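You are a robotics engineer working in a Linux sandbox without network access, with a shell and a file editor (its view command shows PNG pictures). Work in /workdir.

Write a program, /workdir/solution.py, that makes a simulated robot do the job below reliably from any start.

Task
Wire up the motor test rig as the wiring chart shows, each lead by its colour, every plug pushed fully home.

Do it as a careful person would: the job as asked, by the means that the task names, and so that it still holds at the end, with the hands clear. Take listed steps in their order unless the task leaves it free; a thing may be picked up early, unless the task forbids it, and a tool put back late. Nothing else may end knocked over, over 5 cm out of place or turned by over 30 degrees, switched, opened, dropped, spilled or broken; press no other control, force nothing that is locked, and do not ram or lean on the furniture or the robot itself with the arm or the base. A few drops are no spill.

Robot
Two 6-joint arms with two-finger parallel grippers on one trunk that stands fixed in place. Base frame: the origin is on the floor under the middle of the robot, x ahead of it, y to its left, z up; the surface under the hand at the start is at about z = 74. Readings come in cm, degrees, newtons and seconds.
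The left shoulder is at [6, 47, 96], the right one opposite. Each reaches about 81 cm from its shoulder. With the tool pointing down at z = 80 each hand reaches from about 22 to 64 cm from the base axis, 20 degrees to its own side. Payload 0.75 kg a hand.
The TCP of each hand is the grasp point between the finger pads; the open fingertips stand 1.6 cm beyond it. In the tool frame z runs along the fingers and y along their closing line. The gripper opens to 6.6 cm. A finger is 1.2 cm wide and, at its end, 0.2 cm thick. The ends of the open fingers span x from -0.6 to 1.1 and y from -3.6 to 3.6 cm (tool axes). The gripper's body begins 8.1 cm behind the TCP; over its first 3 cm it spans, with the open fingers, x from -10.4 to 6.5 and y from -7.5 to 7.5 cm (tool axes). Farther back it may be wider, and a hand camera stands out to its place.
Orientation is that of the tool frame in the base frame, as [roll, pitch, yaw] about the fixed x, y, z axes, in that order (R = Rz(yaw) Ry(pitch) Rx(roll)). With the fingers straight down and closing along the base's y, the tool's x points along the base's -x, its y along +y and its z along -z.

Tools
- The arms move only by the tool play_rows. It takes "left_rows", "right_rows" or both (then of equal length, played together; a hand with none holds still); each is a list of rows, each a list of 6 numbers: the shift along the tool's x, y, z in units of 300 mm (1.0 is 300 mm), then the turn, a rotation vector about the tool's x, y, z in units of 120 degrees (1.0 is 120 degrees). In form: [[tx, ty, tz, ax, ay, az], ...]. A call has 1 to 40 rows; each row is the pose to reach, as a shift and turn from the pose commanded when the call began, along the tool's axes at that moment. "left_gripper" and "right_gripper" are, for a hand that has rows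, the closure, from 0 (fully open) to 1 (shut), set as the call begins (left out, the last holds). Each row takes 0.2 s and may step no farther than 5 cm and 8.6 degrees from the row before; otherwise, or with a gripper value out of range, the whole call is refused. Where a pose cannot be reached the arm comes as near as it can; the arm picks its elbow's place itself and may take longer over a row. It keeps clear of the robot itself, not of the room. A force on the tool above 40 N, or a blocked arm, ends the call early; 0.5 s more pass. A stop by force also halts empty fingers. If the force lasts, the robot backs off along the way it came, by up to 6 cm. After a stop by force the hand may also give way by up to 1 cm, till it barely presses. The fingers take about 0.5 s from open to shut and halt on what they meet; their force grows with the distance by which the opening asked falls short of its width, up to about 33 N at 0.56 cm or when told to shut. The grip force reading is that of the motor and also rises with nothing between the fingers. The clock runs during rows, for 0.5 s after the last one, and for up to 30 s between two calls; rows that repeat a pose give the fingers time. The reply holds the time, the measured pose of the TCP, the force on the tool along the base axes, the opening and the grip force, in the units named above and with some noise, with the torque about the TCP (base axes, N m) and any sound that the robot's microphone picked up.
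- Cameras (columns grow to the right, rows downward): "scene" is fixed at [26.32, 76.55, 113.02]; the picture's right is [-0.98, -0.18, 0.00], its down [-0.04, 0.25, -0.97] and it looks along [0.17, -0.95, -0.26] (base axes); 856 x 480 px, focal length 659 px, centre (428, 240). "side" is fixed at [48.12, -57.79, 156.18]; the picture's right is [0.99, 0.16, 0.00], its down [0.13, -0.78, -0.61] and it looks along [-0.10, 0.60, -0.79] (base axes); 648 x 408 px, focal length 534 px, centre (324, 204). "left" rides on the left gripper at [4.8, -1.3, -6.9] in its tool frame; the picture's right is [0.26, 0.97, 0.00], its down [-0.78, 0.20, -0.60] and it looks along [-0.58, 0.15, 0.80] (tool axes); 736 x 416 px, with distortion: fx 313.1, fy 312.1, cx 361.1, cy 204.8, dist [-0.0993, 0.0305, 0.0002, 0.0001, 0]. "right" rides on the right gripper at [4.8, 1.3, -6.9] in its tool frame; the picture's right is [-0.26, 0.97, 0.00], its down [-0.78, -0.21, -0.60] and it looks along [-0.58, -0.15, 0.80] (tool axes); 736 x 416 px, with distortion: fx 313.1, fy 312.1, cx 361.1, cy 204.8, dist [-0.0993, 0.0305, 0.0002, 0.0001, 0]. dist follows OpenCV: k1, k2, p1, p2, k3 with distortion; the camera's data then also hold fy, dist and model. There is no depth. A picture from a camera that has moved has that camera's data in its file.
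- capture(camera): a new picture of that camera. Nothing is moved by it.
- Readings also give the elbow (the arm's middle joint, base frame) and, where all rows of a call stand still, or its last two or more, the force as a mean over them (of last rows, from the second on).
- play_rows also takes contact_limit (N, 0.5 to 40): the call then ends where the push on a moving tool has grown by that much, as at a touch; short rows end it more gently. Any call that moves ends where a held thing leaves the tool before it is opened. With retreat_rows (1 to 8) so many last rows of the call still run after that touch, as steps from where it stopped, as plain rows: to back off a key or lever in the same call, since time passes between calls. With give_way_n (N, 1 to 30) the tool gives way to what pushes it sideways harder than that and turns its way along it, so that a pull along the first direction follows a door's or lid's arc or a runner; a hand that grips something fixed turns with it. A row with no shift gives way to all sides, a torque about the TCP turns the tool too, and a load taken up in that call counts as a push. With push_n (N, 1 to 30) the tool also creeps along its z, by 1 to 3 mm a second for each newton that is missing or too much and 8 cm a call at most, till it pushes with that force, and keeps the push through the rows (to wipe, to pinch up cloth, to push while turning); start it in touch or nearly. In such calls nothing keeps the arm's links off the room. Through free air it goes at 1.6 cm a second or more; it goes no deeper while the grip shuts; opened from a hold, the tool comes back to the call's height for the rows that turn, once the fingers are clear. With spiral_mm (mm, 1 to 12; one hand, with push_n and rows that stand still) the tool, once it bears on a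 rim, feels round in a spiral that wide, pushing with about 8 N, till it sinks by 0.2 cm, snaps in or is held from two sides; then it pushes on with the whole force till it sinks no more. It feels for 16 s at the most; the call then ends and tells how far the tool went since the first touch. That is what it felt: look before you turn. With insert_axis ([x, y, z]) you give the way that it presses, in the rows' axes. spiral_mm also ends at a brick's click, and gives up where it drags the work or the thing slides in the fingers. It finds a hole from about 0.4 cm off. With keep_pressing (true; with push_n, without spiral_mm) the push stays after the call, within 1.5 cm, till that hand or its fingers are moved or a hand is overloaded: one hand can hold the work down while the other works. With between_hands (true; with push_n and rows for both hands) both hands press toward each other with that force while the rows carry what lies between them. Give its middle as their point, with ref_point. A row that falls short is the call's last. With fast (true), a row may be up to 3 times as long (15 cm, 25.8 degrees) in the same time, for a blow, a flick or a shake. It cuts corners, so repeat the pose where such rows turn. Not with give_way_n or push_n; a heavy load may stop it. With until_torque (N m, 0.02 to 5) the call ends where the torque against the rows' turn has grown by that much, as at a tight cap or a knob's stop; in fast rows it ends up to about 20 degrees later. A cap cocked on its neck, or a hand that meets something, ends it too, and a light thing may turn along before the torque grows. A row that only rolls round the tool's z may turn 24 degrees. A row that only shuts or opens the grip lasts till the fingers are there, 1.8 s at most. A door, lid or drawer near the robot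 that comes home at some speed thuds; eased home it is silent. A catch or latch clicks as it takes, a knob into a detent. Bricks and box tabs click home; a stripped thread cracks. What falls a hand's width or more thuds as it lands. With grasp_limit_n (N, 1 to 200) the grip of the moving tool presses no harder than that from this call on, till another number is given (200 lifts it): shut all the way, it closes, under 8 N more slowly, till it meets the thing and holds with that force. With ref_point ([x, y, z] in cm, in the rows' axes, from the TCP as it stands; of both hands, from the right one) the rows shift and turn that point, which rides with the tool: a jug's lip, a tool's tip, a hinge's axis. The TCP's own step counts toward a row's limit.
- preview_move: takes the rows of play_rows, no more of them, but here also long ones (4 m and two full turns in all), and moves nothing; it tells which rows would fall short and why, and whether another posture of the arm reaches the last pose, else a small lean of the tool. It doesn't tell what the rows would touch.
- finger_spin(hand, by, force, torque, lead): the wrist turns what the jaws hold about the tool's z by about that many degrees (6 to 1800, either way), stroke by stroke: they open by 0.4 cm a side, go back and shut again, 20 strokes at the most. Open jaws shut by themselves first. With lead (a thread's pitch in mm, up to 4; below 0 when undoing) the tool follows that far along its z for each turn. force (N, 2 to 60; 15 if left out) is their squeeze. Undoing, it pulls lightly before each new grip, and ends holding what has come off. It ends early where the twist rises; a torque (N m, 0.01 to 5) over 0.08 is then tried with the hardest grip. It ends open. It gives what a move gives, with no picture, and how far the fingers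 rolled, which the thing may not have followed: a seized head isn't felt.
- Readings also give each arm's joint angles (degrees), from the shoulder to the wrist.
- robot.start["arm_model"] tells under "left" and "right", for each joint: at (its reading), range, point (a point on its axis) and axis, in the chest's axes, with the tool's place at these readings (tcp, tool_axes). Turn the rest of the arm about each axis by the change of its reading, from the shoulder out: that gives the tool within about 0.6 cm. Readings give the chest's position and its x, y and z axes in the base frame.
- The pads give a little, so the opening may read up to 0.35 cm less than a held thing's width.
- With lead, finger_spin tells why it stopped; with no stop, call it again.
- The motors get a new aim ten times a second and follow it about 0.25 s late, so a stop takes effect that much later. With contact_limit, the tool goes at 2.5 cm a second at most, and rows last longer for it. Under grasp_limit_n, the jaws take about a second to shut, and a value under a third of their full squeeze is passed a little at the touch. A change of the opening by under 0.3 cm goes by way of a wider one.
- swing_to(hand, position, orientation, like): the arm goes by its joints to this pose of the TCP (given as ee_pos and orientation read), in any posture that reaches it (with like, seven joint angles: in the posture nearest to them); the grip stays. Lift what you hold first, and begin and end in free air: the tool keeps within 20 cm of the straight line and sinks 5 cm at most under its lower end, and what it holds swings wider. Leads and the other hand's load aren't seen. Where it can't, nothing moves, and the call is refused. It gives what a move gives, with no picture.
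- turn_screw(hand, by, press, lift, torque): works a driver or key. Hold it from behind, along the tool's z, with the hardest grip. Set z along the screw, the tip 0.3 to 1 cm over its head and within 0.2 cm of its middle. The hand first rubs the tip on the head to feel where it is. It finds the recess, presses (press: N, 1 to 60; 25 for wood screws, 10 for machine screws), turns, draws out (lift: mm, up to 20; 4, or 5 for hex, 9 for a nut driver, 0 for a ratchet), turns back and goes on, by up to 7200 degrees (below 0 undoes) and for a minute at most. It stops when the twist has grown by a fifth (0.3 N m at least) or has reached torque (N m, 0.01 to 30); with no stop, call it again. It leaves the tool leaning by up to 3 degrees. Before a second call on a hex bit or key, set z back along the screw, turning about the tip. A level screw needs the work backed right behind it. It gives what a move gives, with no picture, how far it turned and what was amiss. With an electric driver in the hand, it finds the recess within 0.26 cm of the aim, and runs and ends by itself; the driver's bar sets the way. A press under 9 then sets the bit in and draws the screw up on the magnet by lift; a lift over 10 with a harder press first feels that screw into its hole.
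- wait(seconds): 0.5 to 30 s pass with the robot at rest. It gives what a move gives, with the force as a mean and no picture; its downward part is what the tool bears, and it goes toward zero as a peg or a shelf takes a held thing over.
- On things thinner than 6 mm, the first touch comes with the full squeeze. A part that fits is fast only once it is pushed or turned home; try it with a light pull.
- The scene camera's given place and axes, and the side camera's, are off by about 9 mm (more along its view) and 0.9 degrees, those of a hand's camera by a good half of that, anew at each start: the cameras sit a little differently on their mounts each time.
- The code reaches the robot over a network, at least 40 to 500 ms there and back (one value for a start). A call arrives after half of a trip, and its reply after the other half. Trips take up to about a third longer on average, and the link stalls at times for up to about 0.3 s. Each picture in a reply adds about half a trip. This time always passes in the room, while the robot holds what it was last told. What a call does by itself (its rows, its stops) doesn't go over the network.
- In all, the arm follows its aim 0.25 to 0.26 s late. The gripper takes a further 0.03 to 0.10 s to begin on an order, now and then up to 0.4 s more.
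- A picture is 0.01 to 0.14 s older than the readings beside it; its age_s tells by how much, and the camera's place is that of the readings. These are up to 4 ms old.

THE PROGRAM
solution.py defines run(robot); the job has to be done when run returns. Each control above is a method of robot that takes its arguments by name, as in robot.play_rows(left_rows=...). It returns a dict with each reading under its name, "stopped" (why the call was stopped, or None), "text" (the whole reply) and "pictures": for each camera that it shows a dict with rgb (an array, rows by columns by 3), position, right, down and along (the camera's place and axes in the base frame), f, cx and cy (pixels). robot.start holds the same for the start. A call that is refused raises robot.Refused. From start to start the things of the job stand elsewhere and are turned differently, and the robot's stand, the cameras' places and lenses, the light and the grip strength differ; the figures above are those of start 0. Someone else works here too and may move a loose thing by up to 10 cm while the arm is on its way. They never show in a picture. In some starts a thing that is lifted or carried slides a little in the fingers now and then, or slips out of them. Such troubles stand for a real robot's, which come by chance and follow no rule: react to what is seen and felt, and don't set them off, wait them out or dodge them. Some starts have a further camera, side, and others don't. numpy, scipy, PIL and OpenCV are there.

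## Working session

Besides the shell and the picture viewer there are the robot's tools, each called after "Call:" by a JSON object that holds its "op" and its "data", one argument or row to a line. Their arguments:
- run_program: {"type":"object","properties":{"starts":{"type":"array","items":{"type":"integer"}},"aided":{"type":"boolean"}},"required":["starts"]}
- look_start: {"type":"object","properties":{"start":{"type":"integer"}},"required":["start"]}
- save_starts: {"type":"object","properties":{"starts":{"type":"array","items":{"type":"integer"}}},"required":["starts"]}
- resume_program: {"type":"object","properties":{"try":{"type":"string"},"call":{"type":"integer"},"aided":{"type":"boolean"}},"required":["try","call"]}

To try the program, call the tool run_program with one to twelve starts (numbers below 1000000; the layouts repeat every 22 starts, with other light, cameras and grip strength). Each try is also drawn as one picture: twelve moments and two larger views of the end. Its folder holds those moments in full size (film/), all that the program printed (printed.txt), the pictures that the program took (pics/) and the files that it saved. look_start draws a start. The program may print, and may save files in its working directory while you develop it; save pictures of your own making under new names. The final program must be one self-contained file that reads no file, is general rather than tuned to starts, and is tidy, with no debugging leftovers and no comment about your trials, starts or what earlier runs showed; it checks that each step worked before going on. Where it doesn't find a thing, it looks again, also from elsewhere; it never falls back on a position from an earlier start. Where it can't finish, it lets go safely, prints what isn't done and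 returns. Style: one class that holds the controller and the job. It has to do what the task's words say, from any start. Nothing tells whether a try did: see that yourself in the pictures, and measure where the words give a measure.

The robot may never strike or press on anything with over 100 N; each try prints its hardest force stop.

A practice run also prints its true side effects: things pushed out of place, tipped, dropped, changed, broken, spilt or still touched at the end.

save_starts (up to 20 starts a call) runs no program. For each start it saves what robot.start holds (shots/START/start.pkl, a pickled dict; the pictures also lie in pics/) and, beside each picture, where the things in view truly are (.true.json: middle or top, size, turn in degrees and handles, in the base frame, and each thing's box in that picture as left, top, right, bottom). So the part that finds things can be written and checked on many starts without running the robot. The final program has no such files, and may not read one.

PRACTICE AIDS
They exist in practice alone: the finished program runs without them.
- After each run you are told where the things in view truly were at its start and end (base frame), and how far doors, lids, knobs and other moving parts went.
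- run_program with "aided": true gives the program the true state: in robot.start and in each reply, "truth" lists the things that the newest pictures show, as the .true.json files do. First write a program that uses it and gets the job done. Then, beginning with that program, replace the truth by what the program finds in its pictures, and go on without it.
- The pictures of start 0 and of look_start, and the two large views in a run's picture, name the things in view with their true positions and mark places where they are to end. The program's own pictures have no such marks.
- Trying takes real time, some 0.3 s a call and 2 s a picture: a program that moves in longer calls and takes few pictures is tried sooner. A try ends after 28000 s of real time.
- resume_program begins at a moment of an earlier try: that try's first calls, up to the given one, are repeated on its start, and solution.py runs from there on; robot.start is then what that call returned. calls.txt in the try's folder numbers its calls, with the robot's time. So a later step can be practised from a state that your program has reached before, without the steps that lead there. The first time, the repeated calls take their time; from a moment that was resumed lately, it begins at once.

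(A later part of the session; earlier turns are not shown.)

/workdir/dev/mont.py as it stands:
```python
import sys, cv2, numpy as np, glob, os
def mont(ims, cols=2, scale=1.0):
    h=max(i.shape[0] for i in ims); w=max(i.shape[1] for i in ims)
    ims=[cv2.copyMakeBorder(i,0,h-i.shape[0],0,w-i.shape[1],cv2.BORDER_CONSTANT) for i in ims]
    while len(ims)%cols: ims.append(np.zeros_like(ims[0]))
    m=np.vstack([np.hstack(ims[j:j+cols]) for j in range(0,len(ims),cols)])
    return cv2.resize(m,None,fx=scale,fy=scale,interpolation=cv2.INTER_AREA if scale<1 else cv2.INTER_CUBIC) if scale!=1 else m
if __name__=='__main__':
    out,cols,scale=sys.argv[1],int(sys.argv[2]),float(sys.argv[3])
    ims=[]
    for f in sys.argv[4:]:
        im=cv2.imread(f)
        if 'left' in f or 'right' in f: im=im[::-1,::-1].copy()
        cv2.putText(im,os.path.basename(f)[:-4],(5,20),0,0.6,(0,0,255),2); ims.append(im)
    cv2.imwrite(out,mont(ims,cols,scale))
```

View /workdir/v/a.jpg

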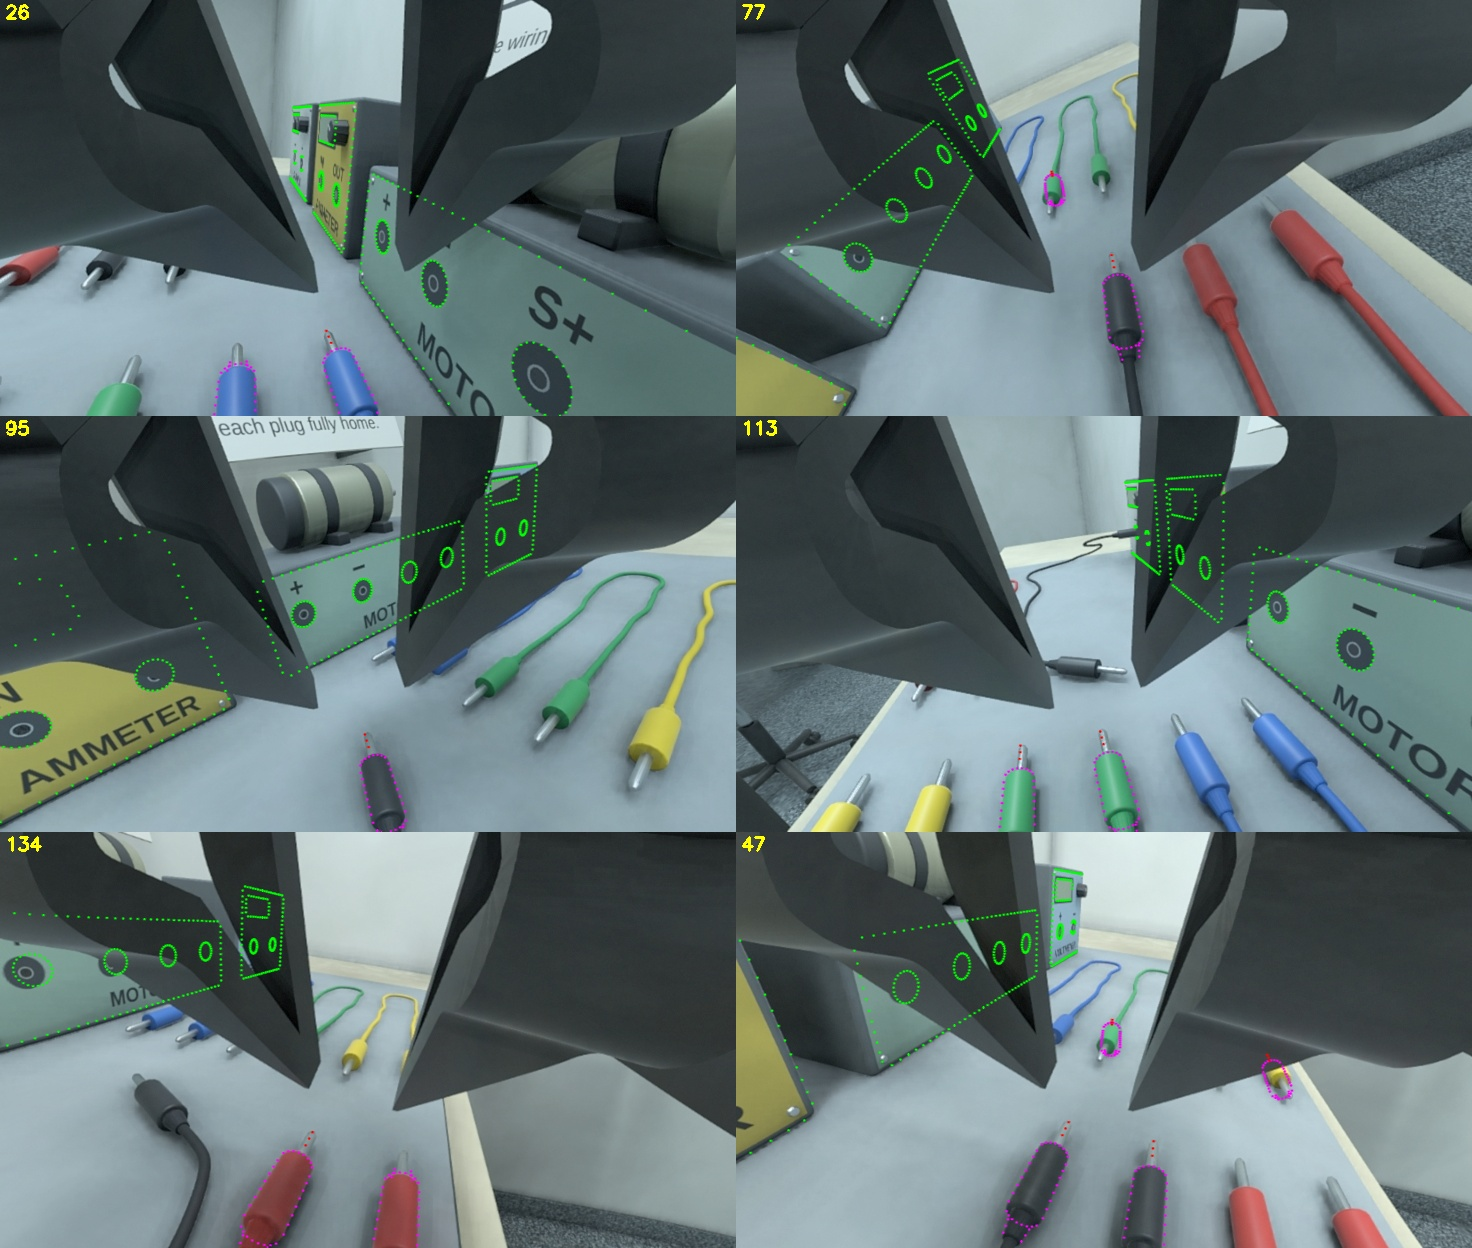

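```bash
cd /workdir && cut -c1-170 runs/010_start0/debug.txt | sed -n '286,372p'; python3 dev/show.py 010_start0 z 55 57 60 63 161 163 166 169 178 180 183 186
```

```text
[152] RECOVER RuntimeError('the plug is not where it was')
[152] PLAN motor + right from [-10.68  -5.65] 90 pitch 28 skew,roll [-0.  0.] spot None
[154]  travel right [-10.68  -5.93   6.75] err [ 0.01  0.2  -0.87] q [ 37. -54. 100.  41.  32. -87.]
[155]  look right 32 at [-10.64  -5.72   5.88] res [0.   0.   0.01] [-0.02  0.03 -0.04]
[155]    find_plugs yellow [-14.29  -5.27] -88 s0.83 part e[ 0.03 -0.6  -0.01] [-10.65  -5.43] 89 s0.81 e[-0.04  0.24 -0.01]
[156]  glide [-10.66  -5.7    5.05] err [-0.06 -0.17 -0.15]
[157]  glide [-10.66  -5.7    3.55] err [-0.08 -0.05 -0.17]
[158]  look right 0 at [-10.74  -5.75   3.37] res [-0.  0.  0.] [ 0.  0. -0.]
[158]    find_plugs yellow [-14.32  -5.3 ] 89 s0.80 e[-0.02  0.37 -0.01] [-10.64  -5.37] 91 s0.79 e[-0.05  0.3  -0.01]
[159]  glide [-10.63  -5.65   2.55] err [0.13 0.21 0.22]
[160]  glide [-10.63  -5.65   1.75] err [-0.02 -0.19 -0.01]
[161]  fingers 1.03 32.6
[162]  glide [-10.77  -5.8    6.72] err [-0.    0.1  -0.01]
[163]  look right 62 at [-10.78  -5.7    6.75] res [ 0.01 -0.01  0.03] [-0.02  0.02 -0.02]
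[163]    find_held yellow s 0.87 moved [-0.03 -0.01  0.19] -3.79 e [0.11 0.2  0.11]
[163]   via [array([-2. , -0.2,  6.9])]
[164]  travel right [-1.97 -0.16  4.88] err [-0.01 -0.41 -0.39] q [ 48. -42.  79. -22.  29.  66.]
[165]  look right 73 at [-2.02 -0.49  4.5 ] res [-0.03 -0.07  0.04] [0.22 0.03 0.05]
[165]    find_held yellow s 0.86 moved [-0.08  0.01  0.06] -0.45 e [-0.04  0.14  0.07]
[166]  glide [-0.08 -0.17  4.83] err [0.02 0.1  0.08]
[167]  glide [ 1.02 -0.17  4.83] err [ 0.01 -0.04  0.04]
[168]  look right 112 at [ 1.06 -0.22  4.86] res [ 0.01 -0.06  0.02] [0.19 0.06 0.09]
[168]    find_held yellow s 0.86 moved [-0.11  0.    0.08] 0.79 e [-0.16  0.1   0.11]
[169]  glide [ 1.81 -0.16  4.74] err [0.05 0.18 0.06]
[170]  glide [ 2.31 -0.16  4.74] err [-0.01 -0.02 -0.09]
[171]  look right 104 at [ 2.3  -0.19  4.66] res [ 0.   -0.06  0.02] [0.13 0.05 0.08]
[171]    find_held yellow s 0.86 moved [ 0.03  0.   -0.03] -0.54 e [-0.08  0.15  0.09]
[172]  glide [ 2.79 -0.17  4.77] err [-0.07  0.   -0.03]
[172]  push from [-0.47 -0.01 -0.02] F0 [-12.9 -12.3   1.6] q [ 44. -37.  69. -17.  33.  58.]
[173]    pin [-0.05  0.11 -0.08] dF [-4.29 -2.41  2.61] |F| 23.01
[174]    pin [-0.04  0.32 -0.21] dF [-3.29  1.79  4.81] |F| 20.34
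[175]    pin [-0.    0.53 -0.42] dF [-14.77  -4.94   4.64] |F| 33.19
[176]    pin [-0.07  0.53 -0.35] dF [ 2.19  2.4  -2.21] |F| 14.59
[176]  PUSH motor + False
[177]  glide [-1.81 -0.17  4.77] err [ 0.03 -0.08 -0.21]
[178]  look right 90 at [-1.83 -0.24  4.54] res [-0.05 -0.05  0.01] [ 0.24 -0.02 -0.04]
[178]    find_held yellow s 0.85 moved [-0.09  0.    0.07] 1.71 e [-0.21  0.09  0.12]
[179]  travel right [-1.75 -0.16  4.7 ] err [-0.07 -0.03 -0.02] q [ 48. -42.  79. -25.  28.  68.]
[180]  look right 92 at [-1.78 -0.2   4.69] res [-0.   -0.04  0.01] [ 0.18  0.02 -0.09]
[180]    find_held yellow s 0.85 moved [-0.06  0.01  0.05] 0.45 e [-0.3   0.13  0.24]
[181]  glide [ 0.11 -0.15  4.64] err [0.04 0.1  0.19]
[182]  glide [ 1.21 -0.15  4.64] err [ 0.   -0.03  0.05]
[183]  look right 122 at [ 1.2  -0.18  4.7 ] res [-0.01 -0.05  0.02] [0.16 0.03 0.09]
[183]    find_held yellow s 0.85 moved [ 0.04 -0.01 -0.03] -0.8 e [-0.26  0.14  0.13]
[184]  glide [ 1.88 -0.15  4.68] err [ 0.    0.   -0.02]
[185]  glide [ 2.38 -0.15  4.68] err [ 0.08 -0.03  0.02]
[186]  look right 105 at [ 2.49 -0.19  4.69] res [ 0.02 -0.04  0.  ] [0.12 0.05 0.08]
[186]    find_held yellow s 0.85 moved [ 0.02 -0.   -0.03] 0.1 e [-0.16  0.13  0.08]
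[187]  glide [ 2.85 -0.15  4.71] err [ 0.06 -0.05 -0.02]
[187]  push from [-0.34 -0.06 -0.03] F0 [-11.9 -12.7   2. ] q [ 44. -37.  69. -19.  32.  60.]
[188]    pin [-0.12 -0.   -0.09] dF [-5.49 -2.22  2.02] |F| 23.25
[189]    pin [-0.1   0.32 -0.35] dF [-10.88  -2.94   3.63] |F| 28.19
[190]    pin [-0.08  0.51 -0.52] dF [-15.38  -2.96   2.54] |F| 31.76
[191]    pin [-0.13  0.72 -0.45] dF [16.23 17.86 -0.86] |F| 6.84
[191]  PUSH motor + False
[192]  glide [-1.75 -0.15  4.99] err [-0.13 -0.3  -0.28]
[193]  look right 86 at [-1.91 -0.46  4.72] res [-0.01 -0.03  0.02] [0.12 0.02 0.06]
[193]    find_held yellow s 0.85 moved [0.01 0.   0.  ] -0.08 e [-0.15  0.17  0.11]
[194]  travel right [-1.76 -0.16  4.99] err [ 0.11 -0.02  0.24] q [ 48. -42.  79. -25.  29.  69.]
[195]  look right 106 at [-1.64 -0.17  5.24] res [ 0.01 -0.04  0.03] [0.17 0.05 0.09]
[195]    find_held yellow s 0.86 moved [ 0.04 -0.   -0.03] -0.61 e [-0.14  0.16  0.11]
[196]  glide [ 0.01 -0.16  5.02] err [ 0.08  0.14 -0.04]
[197]  glide [ 1.11 -0.16  5.02] err [-0.21  0.08  0.01]
[198]  look right 119 at [ 0.91 -0.08  4.99] res [ 0.01 -0.04 -0.  ] [0.17 0.06 0.1 ]
[198]    find_held yellow s 0.85 moved [-0.   -0.01 -0.  ] -0.18 e [-0.2   0.15  0.05]
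[199]  glide [ 1.81 -0.15  5.02] err [-0.03  0.04 -0.04]
[200]  glide [ 2.31 -0.15  5.02] err [ 0.08 -0.03  0.03]
[201]  look right 110 at [ 2.36 -0.18  5.06] res [-0.01 -0.05  0.01] [0.07 0.05 0.07]
[201]    find_held yellow s 0.86 moved [ 0.11  0.01 -0.08] -1.84 e [-0.03  0.16  0.05]
[202]  glide [ 2.72 -0.17  5.11] err [ 0.04 -0.09 -0.07]
[202]  push from [-0.36 -0.09  0.21] F0 [-13.2 -12.    2.4] q [ 44. -37.  67. -14.  35.  54.]
[203]    pin [0.09 0.03 0.32] dF [-0.2  0.6  0.5] |F| 17.83
[204]    pin [0.5  0.01 0.28] dF [4.68 5.62 1.38] |F| 11.3
[205]    pin [ 0.84 -0.02  0.24] dF [-6.49 -1.93  0.12] |F| 24.24
[206]    pin [1.05 0.   0.2 ] dF [-6.99 -2.63 -0.58] |F| 24.99
[207]    pin [ 1.14 -0.02  0.25] dF [-15.77  -5.66   3.15] |F| 34.37
[208]    pin [ 1.16 -0.02  0.24] dF [-19.17  -6.48   1.76] |F| 37.49
[209]    pin [ 1.2  -0.01  0.2 ] dF [-19.78  -4.58   1.46] |F| 37.09
[210]    >> stopped in row 2 (right hand): the force on the tool passed its limit at 40 N (the readings are from after the stop); the commanded pose is now the measured o
[210]    pin [1.22 0.04 0.2 ] dF [14.44 14.96 -0.15] |F| 3.92
[211]    pin [1.21 0.02 0.22] dF [15.23 15.06 -5.06] |F| 4.49
[211]  PUSH motor + False
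[212]  glide [-1.88 -0.17  4.55] err [-0.02 -0.04  0.37]
[213]  look right 98 at [-1.9  -0.21  4.92] res [-0.01 -0.04  0.01] [0.1  0.03 0.03]
[213]    find_held yellow s 0.86 moved [-0.07  0.    0.05] 0.94 e [-0.09  0.14  0.04]
[214]  travel right [-1.82 -0.17  4.5 ] err [0.07 0.15 0.25] q [ 48. -42.  78. -23.  29.  67.]
[215]  look right 97 at [-1.74 -0.03  4.76] res [ 0.01 -0.03  0.02] [0.1  0.04 0.06]Traceback (most recent call last):
  File "/workdir/dev/show.py", line 30, in <module>
    if a[0]=='z': cv2.imwrite('/workdir/v/a.jpg',mont([draw(D,int(c)-1,2,(255,150,475,380)) for c in a[1:]],4))
                                                       ~~~~^^^^^^^^^^^^^^^^^^^^^^^^^^^^^^^^
  File "/workdir/dev/show.py", line 15, in draw
    p=pic(D,cap); v=make_view(p); im=cv2.resize(bgr(p),None,fx=k,fy=k,interpolation=cv2.INTER_CUBIC)
  File "/workdir/dev/show.py", line 6, in pic
    def pic(D,cap): return list(unpack(D['log'][cap][2])['pictures'].values())[0]
                           ~~~~~~~~~~~~~~~~~~~~~~~~~~~~~~~~~~~~~~~~~~~~~~~~~~~^^^
IndexError: list index out of range
```

View /workdir/v/a.jpg

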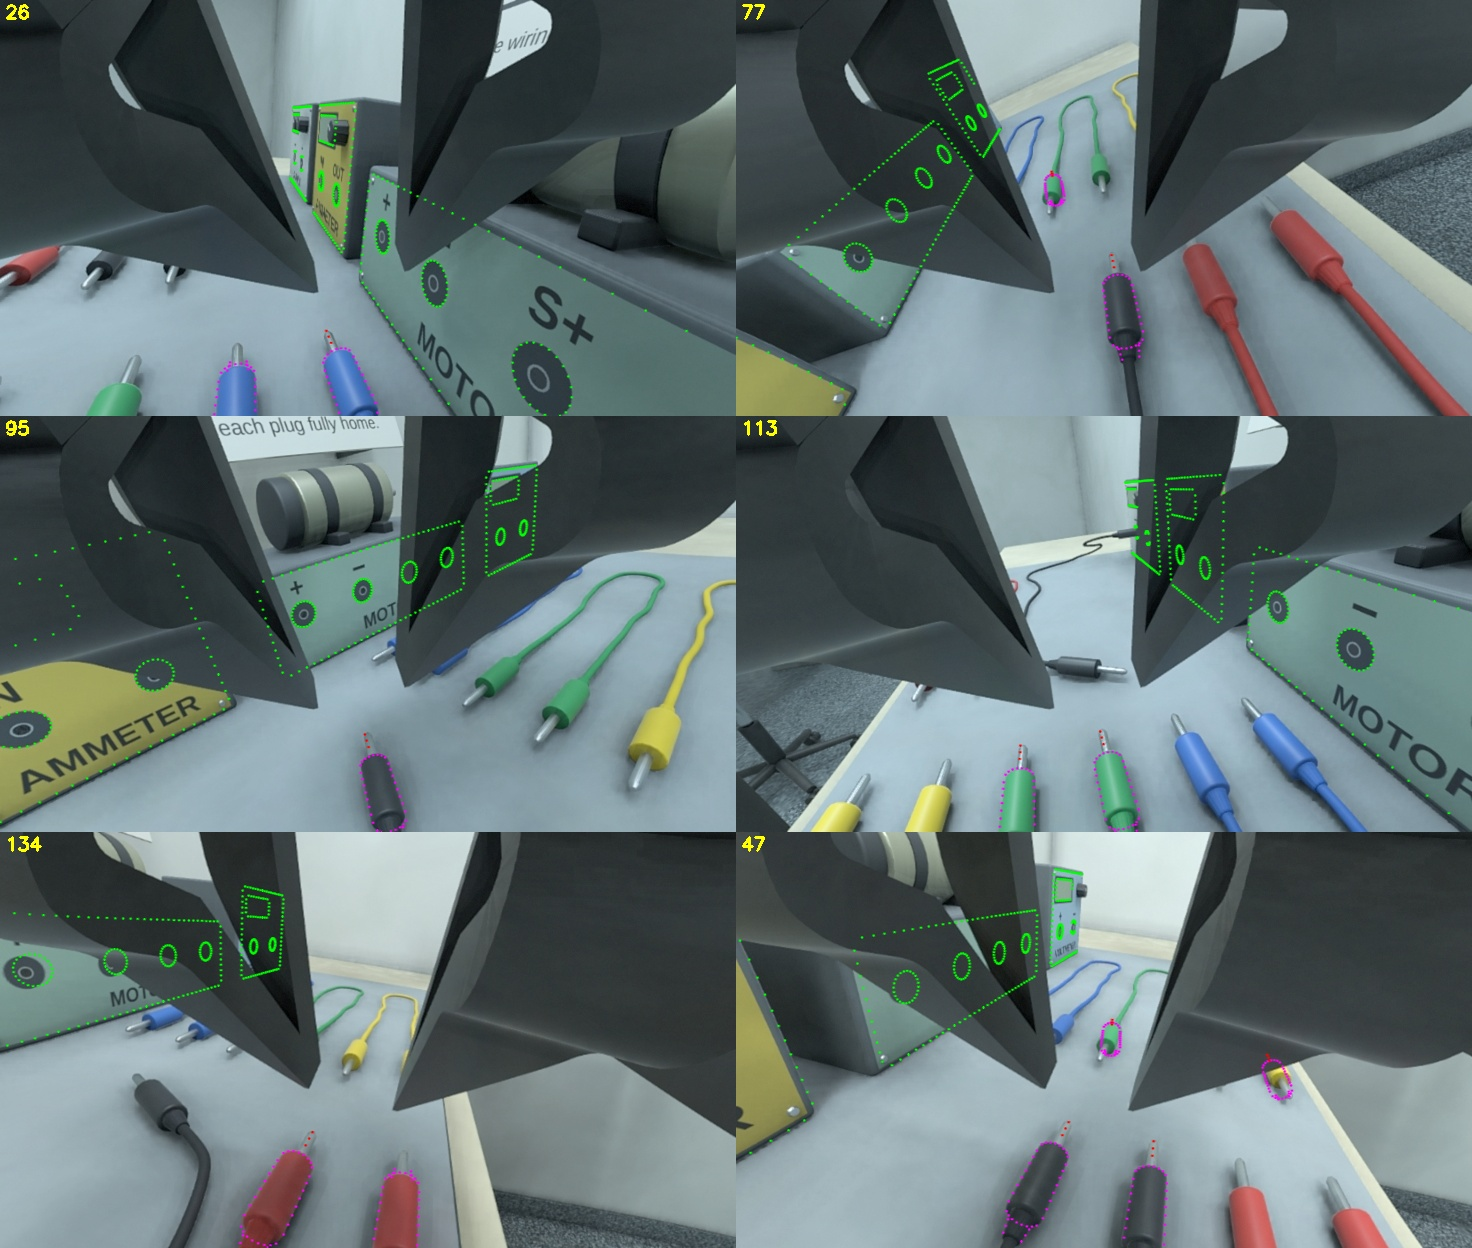

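```bash
cd /workdir && sed -i 's/draw(D,int(c)-1,2,(255,150,475,380)) for c in a\[1:\]\],4)/draw(D,int(c)-1,3,(285,170,445,340)) for c in a[1:]],3)/' dev/show.py && python3 dev/show.py 010_start0 z 55 63 85 163 171 201
```

```text
(no output)
```

View /workdir/v/a.jpg

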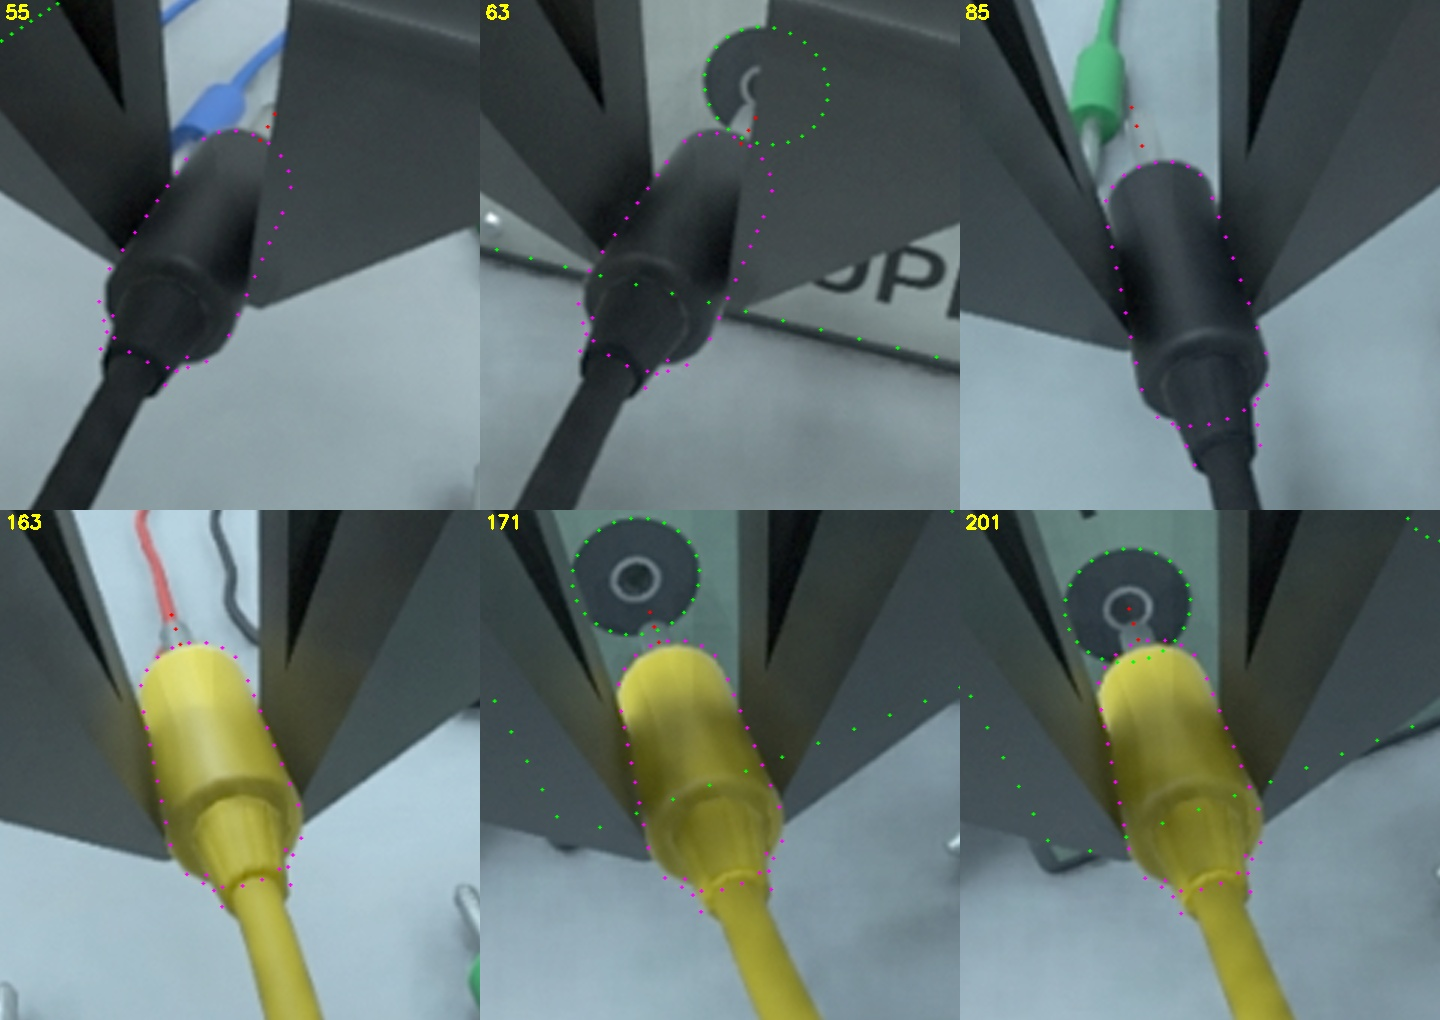

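```bash
cd /workdir; ls; ls dev runs; wc -l dev/p*.py; cat dev/p1_geometry.py
```

```text
dev
pics
runs
shots
solution.py
start0
v
dev:
__pycache__
ba0.py
build.py
cal1.py
cal2.py
cal3.py
common.py
dbg.py
draw.py
fin0.py
fin1.py
fin2.py
fr.py
fr2.py
fr3.py
fr4.py
fr5.py
g1.py
g2.py
g3.py
g4.py
g5.py
g6.py
geo.json
k1.py
kin.py
mont.py
off1.py
off2.pkl
off2.py
off3.py
old
p1_geometry.py
p2_base.py
p2_plugs.py
p3_chart.py
p3_reach.py
p4_class.py
p5_job.py
pl1.py
pl2.py
plugviews.pkl
sheet.py
show.py
sol.py
state.pkl
t1.py
trk.py
wrap.py
x1.py
x2.py
x3.py
x4.py

runs:
003_start0
004_start0
004_start2
004_start9
005_start0
006_start0
007_start0
008_start0
009_start0
009_start11
010_start0
  380 dev/p1_geometry.py
  176 dev/p2_base.py
  145 dev/p2_plugs.py
   69 dev/p3_chart.py
   57 dev/p3_reach.py
  308 dev/p4_class.py
  244 dev/p5_job.py
   53 dev/pl1.py
   10 dev/pl2.py
 1442 total
"""Wire up the motor test rig as its wiring chart shows.

Lengths are in cm and joint angles in degrees. The rig frame has its origin in the middle of the
board's top, x toward the instruments, y to the left and z up. A plug's frame has its origin in
the middle of the barrel and x along the pin.
"""
from itertools import product
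from types import SimpleNamespace

import cv2
import numpy as np
from numpy.linalg import inv, norm
from scipy.optimize import linear_sum_assignment
from scipy.spatial.transform import Rotation

# The rig's dimensions.
FACE_X, SOCKET_Z, SOCKET_R = 6.5, 3.9, 0.84
SOCKETS = {"supply -": 30.1, "supply +": 24.5, "ammeter IN": 13.9, "ammeter OUT": 8.7,
           "motor +": 0.0, "motor -": -4.8, "motor S+": -9.6, "motor S-": -14.4,
           "voltmeter +": -23.6, "voltmeter -": -28.8}
FACES = [(27.3, 7.11, 10.5, True), (11.3, 5.36, 10.5, True),  # middle, half width, top, display
         (-7.2, 9.62, 6.7, False), (-26.2, 5.36, 10.5, True)]
BOARD_FRONT, BOARD_SIDE, BOARD_HEIGHT = -16.5, 37.7, 1.4

# The plug's dimensions, along its x axis.
BARREL_R, BARREL_HALF, RIM_R, PIN_END = 0.585, 1.3, 0.08, 3.1
SLEEVE_END, SLEEVE_R = -2.1, (0.27, 0.39)

# The robot's dimensions.
HANDS = ("left", "right")
SIDE = {"left": 1, "right": -1}
SHOULDER = {"left": np.array([6.0, 47.0, 96.0]), "right": np.array([6.0, -47.0, 96.0])}
UPPER_ARM, FOREARM, HAND_LENGTH = 30.594, 30.0, 20.0
FULL_OPENING = 6.6
FINGER_END = np.array([[-0.10, 0, 1.42], [0.88, 0, 1.42], [0.88, 0.18, 1.42], [-0.10, 0.18, 1.42]])
FINGER_ROOT = np.array([[-1.5, 0.38, -2.5], [1.67, 0.38, -2.5], [1.67, 1.91, -2.5], [-1.5, 1.91, -2.5]])


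# ---------------------------------------------------------------------------------- geometry

def turn(axis, degrees):
    """Rotation about the x (0), y (1) or z (2) axis; the angle may be an array."""
    angle = np.radians(degrees)
    i, j = (axis + 1) % 3, (axis + 2) % 3
    rot = np.zeros(np.shape(angle) + (3, 3))
    rot[..., axis, axis] = 1
    rot[..., i, i] = rot[..., j, j] = np.cos(angle)
    rot[..., j, i], rot[..., i, j] = np.sin(angle), -np.sin(angle)
    return rot


def frame(rot=np.eye(3), at=(0, 0, 0)):
    pose = np.zeros(np.broadcast_shapes(np.shape(rot)[:-2], np.shape(at)[:-1]) + (4, 4))
    pose[..., :3, :3], pose[..., :3, 3], pose[..., 3, 3] = rot, at, 1
    return pose


def shift(x=0.0, y=0.0, z=0.0):
    return frame(at=(x, y, z))


def carry(pose, points):
    """Points of a frame in its parent; many poses give one cloud each."""
    at = pose[:3, 3] if pose.ndim == 2 else pose[..., None, :3, 3]
    return points @ np.swapaxes(pose[..., :3, :3], -1, -2) + at


def unit(vectors):
    return vectors / (norm(vectors, axis=-1, keepdims=True) + 1e-12)


def twist_to_pose(twist):
    return frame(Rotation.from_rotvec(twist[..., 3:]).as_matrix(), twist[..., :3])


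def pose_to_twist(pose):
    return np.r_[pose[:3, 3], Rotation.from_matrix(pose[:3, :3]).as_rotvec()]


def adjoint(pose):
    """Matrix that takes a twist from the axes of the pose to those of its parent."""
    rot, at = pose[:3, :3], pose[:3, 3]
    return np.block([[rot, np.cross(at, rot.T).T], [np.zeros((3, 3)), rot]])


def spread(cm, degrees):
    """Covariance of a twist with these standard deviations."""
    return np.diag(np.r_[np.ones(3) * cm, np.radians(np.ones(3) * degrees)] ** 2)


def tool_rotation(yaw, pitch, roll=0.0):
    """Fingers down, tipped forward by pitch, rolled about the heading, heading at yaw."""
    return turn(2, yaw) @ turn(0, roll) @ turn(1, -np.asarray(pitch)) @ np.diag([-1.0, 1.0, -1.0])


def links(hand, joints):
    """Frames of the upper arm, the forearm, the rolled forearm and the hand.

    The joints are the arm's heading, the upper arm's dip, the elbow's bend and the wrist's three.
    """
    heading, dip, bend, roll, pitch, spin = np.moveaxis(joints, -1, 0)
    upper = frame(turn(2, heading) @ turn(1, dip), SHOULDER[hand])
    fore = upper @ frame(turn(1, bend), (UPPER_ARM, 0, 0))
    rolled = fore @ frame(turn(0, roll), (FOREARM, 0, 0))
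    return upper, fore, rolled, rolled @ frame(turn(1, pitch) @ turn(0, spin))


def forward(hand, joints):
    """Tool poses in the base frame for one or many sets of joints."""
    return links(hand, joints)[-1] @ frame(turn(1, 90), (HAND_LENGTH, 0, 0))


def joint_twists(hand, joints):
    """The twist, in the base frame, that a degree of each joint gives."""
    upper, fore, rolled, wrist = links(hand, joints)
    axes = np.array([(0, 0, 1), upper[:3, 1], upper[:3, 1], fore[:3, 0], rolled[:3, 1], wrist[:3, 0]])
    pivots = np.array([link[:3, 3] for link in (upper, upper, fore, wrist, wrist, wrist)])
    return np.radians(np.c_[np.cross(pivots, axes), axes].T)


def inverse(hand, pose):
    """Joints for one or many tool poses; beyond its reach the arm comes out straight."""
    wrist = pose[..., :3, 3] - HAND_LENGTH * pose[..., :3, 2] - SHOULDER[hand]
    x, y, z = np.moveaxis(wrist, -1, 0)
    cosine = (x * x + y * y + z * z - UPPER_ARM ** 2 - FOREARM ** 2) / (2 * UPPER_ARM * FOREARM)
    bend = np.arccos(np.clip(cosine, -1, 1))
    dip = -np.arctan2(z, np.hypot(x, y)) - np.arctan2(FOREARM * np.sin(bend),
                                                      UPPER_ARM + FOREARM * np.cos(bend))
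    heading = np.arctan2(y, x)
    fore = turn(2, np.degrees(heading)) @ turn(1, np.degrees(dip + bend))
    rest = np.swapaxes(fore, -1, -2) @ pose[..., :3, :3] @ turn(1, -90)
    return np.degrees(np.stack([heading, dip, bend, np.arctan2(rest[..., 1, 0], -rest[..., 2, 0]),
                                np.arccos(np.clip(rest[..., 0, 0], -1, 1)),
                                np.arctan2(rest[..., 0, 1], rest[..., 0, 2])], -1))


def nominal_mount(hand):
    """Pose of a hand's camera in the tool frame, as built."""
    side = SIDE[hand]
    rot = [[0.2559 * side, -0.7758, -0.5768], [0.9667, 0.2053 * side, 0.1528 * side], [0, -0.5967, 0.8025]]
    return frame(Rotation.from_matrix(rot).as_matrix(), (4.775, -1.265 * side, -6.975))


# ------------------------------------------------------------------------------ shape models
# An outline is an array of samples: a point, the edge's direction, and the way to its light side.

def straight_edge(start, end, light, count):
    start, end = np.array(start, float), np.array(end, float)
    return [(start + (end - start) * t, unit(end - start), light)
            for t in (np.arange(count) + 0.5) / count]


def rig_outline():
    samples = []

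    def rectangle(left, right, bottom, top, inward):
        across, up = round((left - right) / 0.6), round((top - bottom) / 0.6)
        for y, sign in ((left, -inward), (right, inward)):
            samples.extend(straight_edge((FACE_X, y, bottom + 0.2), (FACE_X, y, top - 0.2), (0, sign, 0), up))
        for z, sign in ((bottom, inward), (top, -inward)):
            samples.extend(straight_edge((FACE_X, left - 0.2, z), (FACE_X, right + 0.2, z), (0, 0, sign), across))

    for middle, half, top, has_display in FACES:
        rectangle(middle + half, middle - half, SOCKET_Z - 3.64, top, 1)
        if has_display:
            rectangle(middle + half - 0.79, middle + half - 6.42, SOCKET_Z + 3.47, SOCKET_Z + 5.71, 1)
    for y, angle in product(SOCKETS.values(), np.arange(24) * np.pi / 12):
        out = np.array([0, np.cos(angle), np.sin(angle)])
        samples.append(((FACE_X, y, SOCKET_Z) + SOCKET_R * out, (0, -out[2], out[1]), out))
    return np.array(samples, float)


def finger_points(points, opening, side):
    """Points of one finger, given with y outward from its tip, in the tool frame."""
    return (np.asarray(points) + (0, opening / 2, 0)) * (1, side, 1)


def finger_outline(hand, opening):
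    samples = []
    for side in (1, -1):
        end, root = finger_points(FINGER_END, opening, side), finger_points(FINGER_ROOT, opening, side)
        far = side == SIDE[hand]
        samples += straight_edge(end[2], root[2], (1, side, 0), 18)[2:-2]
        if far or opening > 2.8:
            samples += straight_edge(end[0], root[0], (-1, 0, 0), 24)[2:-2]
        if far or opening > 5:
            samples += straight_edge(end[0], end[1], (0, 0, 1), 10)[1:-1]
    return np.array(samples, float)


def finger_solids(opening):
    """Point clouds whose convex hulls cover the fingers: a wedge and a knuckle for each."""
    wedge = FINGER_END + (FINGER_ROOT - FINGER_END) * np.linspace(0, 1.35, 8)[:, None, None]
    angle, out = np.meshgrid(np.linspace(0, 2 * np.pi, 48), np.linspace(0, 1, 6))
    z = -4.99 + 1.53 * np.sin(angle)
    knuckle = np.stack([0.09 + 2.6 * np.cos(angle), 0.6 + 2.2 * out - 0.095 * (1 - out) * (z + 4), z], -1)
    return [finger_points(solid.reshape(-1, 3), opening, side) for side in (1, -1) for solid in (wedge, knuckle)]


def plug_outline(poses):
    """Silhouettes of plugs, each in its own frame, for one or many poses in a camera."""
    eye = inv(poses)[..., None, :3, 3]
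    along = np.array([1.0, 0, 0])
    toward = unit(eye * (0, 1, 1))
    across = np.cross(along, toward)
    flank = np.r_[np.linspace(-1.1, 1.1, 8), -1.6, -1.8, -2.0][:, None]
    radius = np.where(flank < -BARREL_HALF, np.interp(flank, (SLEEVE_END, -BARREL_HALF), SLEEVE_R), BARREL_R)
    arc = np.radians(np.linspace(25, 155, 8))[:, None]
    parts = []
    for sign in (1, -1):
        points = flank * along + sign * radius * across
        parts.append((points, points * 0 + along, points * 0 + sign * across))
        end = sign * (BARREL_HALF - RIM_R)
        radial = np.cos(arc) * across - np.sin(arc) * toward * np.sign(sign * (eye[..., :1] - end))
        points, tangent = end * along + (BARREL_R - RIM_R) * radial, np.cross(along, radial)
        outward = unit(np.cross(tangent, points - eye))
        outward *= sign * np.sign(outward[..., :1])
        parts.append((points + RIM_R * outward, tangent, outward))
    return np.concatenate([np.stack(part, -2) for part in parts], -3)


def plug_solid(rear=SLEEVE_END):
    """Point cloud whose convex hull covers a plug."""
    angle = np.arange(12) * np.pi / 6
    rings = [(rear, SLEEVE_R[0]), (-BARREL_HALF, BARREL_R), (BARREL_HALF, BARREL_R)]
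    return np.vstack([np.c_[angle * 0 + x, r * np.cos(angle), r * np.sin(angle)] for x, r in rings])


# ----------------------------------------------------------------------------------- pictures

def make_view(picture):
    colour = cv2.GaussianBlur(picture["rgb"].astype("f4"), (0, 0), 0.6)
    grey = colour.mean(2)
    return SimpleNamespace(
        colour=colour, grey=grey, signal=grey, ceiling=0.25, hidden=np.zeros(colour.shape[:2], "u1"),
        size=np.array(colour.shape[1::-1]), centre=np.array([picture["cx"], picture["cy"]]),
        focal=np.array([picture["f"], picture.get("fy", picture["f"])]),
        distortion=np.array(picture.get("dist", np.zeros(5)), float))


def project(view, points):
    """Pixels of points that are given in the camera's frame."""
    flat = points[..., :2] / np.maximum(points[..., 2:], 0.3)
    r2 = (flat * flat).sum(-1, keepdims=True)
    flat = flat * (1 + view.distortion[0] * r2 + view.distortion[1] * r2 * r2)
    return np.clip(flat * view.focal + view.centre, -3000, 3000)


def sight_line(view, pixel):
    """Direction, in the camera's frame, in which a pixel looks."""
    distorted = flat = (np.asarray(pixel) - view.centre) / view.focal
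    for _ in range(8):
        r2 = flat @ flat
        flat = distorted / (1 + view.distortion[0] * r2 + view.distortion[1] * r2 * r2)
    return unit(np.r_[flat, 1])


def sample(image, pixels, outside=0, method=cv2.INTER_LINEAR):
    grid = pixels.reshape(len(pixels), -1, 2).astype("f4")
    values = cv2.remap(image, grid[..., 0], grid[..., 1], method, borderValue=outside)
    return values.reshape(pixels.shape[:-1] + image.shape[2:])


def visible(view, pixels):
    inside = ((pixels > 1) & (pixels < view.size - 2)).all(-1)
    return inside & (sample(view.hidden, pixels, 1, cv2.INTER_NEAREST) == 0)


def cover(view, solids, margin):
    """Mask of the convex solids, which are point clouds in the camera's frame."""
    mask = np.zeros_like(view.hidden)
    for points in solids:
        points = points[points[:, 2] > 0.3]
        if len(points) > 2:
            cv2.fillConvexPoly(mask, cv2.convexHull((project(view, points) * 16).astype("i4")), 1, shift=4)
    return cv2.dilate(mask, cv2.getStructuringElement(cv2.MORPH_ELLIPSE, (2 * margin + 1,) * 2))


def project_outline(view, pose, outline):
    """Pixels and normals of an outline at a pose in the camera, and which samples are usable."""
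    points = carry(pose, outline[:, 0])
    pixels = project(view, points)
    along, light = (project(view, points + 0.02 * outline[:, k] @ pose[:3, :3].T) - pixels for k in (1, 2))
    normals = unit(along)[:, ::-1] * (-1, 1)
    width = (light * normals).sum(1) / 0.02
    usable = (points[:, 2] > 2) & (norm(points[:, :2], axis=1) < 1.8 * points[:, 2]) & (np.abs(width) > 2.5)
    return pixels, normals * np.sign(width)[:, None], usable


def edge_slopes(view, pose, points, normals):
    """How far each edge sample moves along its normal with a twist of the object."""
    placed = carry(pose, points)
    steps = project(view, placed[:, None] + 0.01 * pose[:3, :3].T) - project(view, placed)[:, None]
    slopes = (steps * normals[:, None]).sum(2) / 0.01
    return np.c_[slopes, np.cross(points, slopes)]


def find_edges(view, pixels, normals, reach):
    """Distance along each normal to the best edge within reach, and whether there is one."""
    steps = np.arange(-reach - 2, reach + 2.01, 0.5)
    sideways = normals[:, None, None, ::-1] * (-1, 1) * np.array([-1.2, 0, 1.2])[:, None]
    grid = pixels[:, None, None] + normals[:, None, None] * steps[:, None, None] + sideways
    grey = sample(view.grey, grid).mean(2)
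    slope = np.gradient(sample(view.signal, grid).mean(2), axis=1)
    free = visible(view, grid).all(2)
    inner, contrast = slope[:, 4:-4], 2 * slope[:, 4:-4] / (grey[:, 4:-4] + 20)
    peak = (inner >= slope[:, 3:-5]) & (inner > slope[:, 5:-3]) & (contrast > 0.03)
    peak &= free[:, 2:-6] & free[:, 4:-4] & free[:, 6:-2]
    score = peak * np.minimum(contrast, view.ceiling) * np.exp(-0.5 * (steps[4:-4] / reach) ** 2)
    best = score.argmax(1) + 4
    before, top, after = (slope[np.arange(len(best)), best + k] for k in (-1, 0, 1))
    fraction = 0.25 * (before - after) / np.minimum(before - 2 * top + after, -1e-6)
    return steps[best] + fraction, score.max(1) > 0


def fit_outline(view, outline, prior, covariance, reaches, start=None):
    """Pose of an object in the camera that lays its outline on the picture's edges.

    The outline may be a function of the pose. Twists are taken in the object's own axes.
    """
    pose, stiffness = prior if start is None else start, inv(covariance)
    for reach in reaches:
        samples = outline(pose) if callable(outline) else outline
        pixels, normals, usable = project_outline(view, pose, samples)
        seen = np.flatnonzero(usable & visible(view, pixels))
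        if len(seen) < 4:
            return SimpleNamespace(pose=prior, information=np.zeros((6, 6)), matched=0, share=0.0)
        errors, found = find_edges(view, pixels[seen], normals[seen], reach)
        used, errors = seen[found], errors[found]
        slopes = edge_slopes(view, pose, samples[used, 0], normals[used])
        pull, step, scale = stiffness @ pose_to_twist(inv(pose) @ prior), np.zeros(6), reach / 4
        for _ in range(6):
            weights = (1 + ((errors - slopes @ step) / scale) ** 2) ** -2 / (1.5 * scale) ** 2
            information = slopes.T @ (slopes * weights[:, None])
            step = np.linalg.solve(stiffness + information, pull + slopes.T @ (weights * errors))
        pose = pose @ twist_to_pose(step)
    matched = int((np.abs(errors - slopes @ step) < 0.8).sum())
    return SimpleNamespace(pose=pose, information=information, matched=matched, share=matched / len(seen))


def slide_outline(view, outline, poses, reach):
    """Slide the outline over the picture from each pose; the best places, as poses, first."""
    reach = int(reach)
    slopes = [np.clip(cv2.Sobel(np.log(view.grey + 20), -1, k, 1 - k) / 8, -0.15, 0.15) for k in (1, 0)]
    slopes = [np.pad(cv2.GaussianBlur(s * (view.hidden == 0), (0, 0), 1.5), 2 * reach) for s in slopes]
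    places = []
    for pose in poses:
        pixels, normals, usable = project_outline(view, pose, outline)
        usable &= ((pixels > 1 - reach) & (pixels < view.size + reach - 1)).all(1)
        if not usable.any():
            continue
        score = np.zeros((2 * reach + 1,) * 2, "f4")
        for (x, y), (nx, ny) in zip(np.round(pixels[usable]).astype(int) + reach, normals[usable].astype("f4")):
            window = np.s_[y:y + 2 * reach + 1, x:x + 2 * reach + 1]
            score += nx * slopes[0][window] + ny * slopes[1][window]
        y, x = np.unravel_index(score.argmax(), score.shape)
        middle = np.clip(pixels[usable].mean(0), 0.2 * view.size, 0.8 * view.size)
        swing = np.cross(sight_line(view, middle), sight_line(view, middle + (x - reach, y - reach)))
        places.append((score.max(), twist_to_pose(np.r_[0, 0, 0, swing]) @ pose))
    return [pose for _, pose in sorted(places, key=lambda place: -place[0])]


def search_outline(view, outline, prior, doubt):
    """Fit an outline near where it is expected, searching as widely as the doubt asks."""
    pixels, normals, usable = project_outline(view, prior, outline)
    usable &= visible(view, pixels)
    if usable.sum() < 8:
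        return SimpleNamespace(pose=prior, information=np.zeros((6, 6)), matched=0, share=0.0)
    slopes = edge_slopes(view, prior, outline[usable, 0], normals[usable])
    sigma = np.sqrt(np.percentile((slopes @ doubt * slopes).sum(1), 80))
    starts, reaches = [prior], (6, 4, 3, 2, 2)
    if sigma > 2.5:
        draws = np.random.default_rng(0).multivariate_normal(np.zeros(6), doubt, int(min(sigma, 24)))
        starts += slide_outline(view, outline, [prior, *(prior @ twist_to_pose(draws))], min(3 * sigma + 4, 60))[:3]
        reaches = (10, 8) + reaches
    return max((fit_outline(view, outline, prior, doubt, reaches, start) for start in starts),
               key=lambda fit: fit.matched)


RIG_OUTLINE = rig_outline()
```

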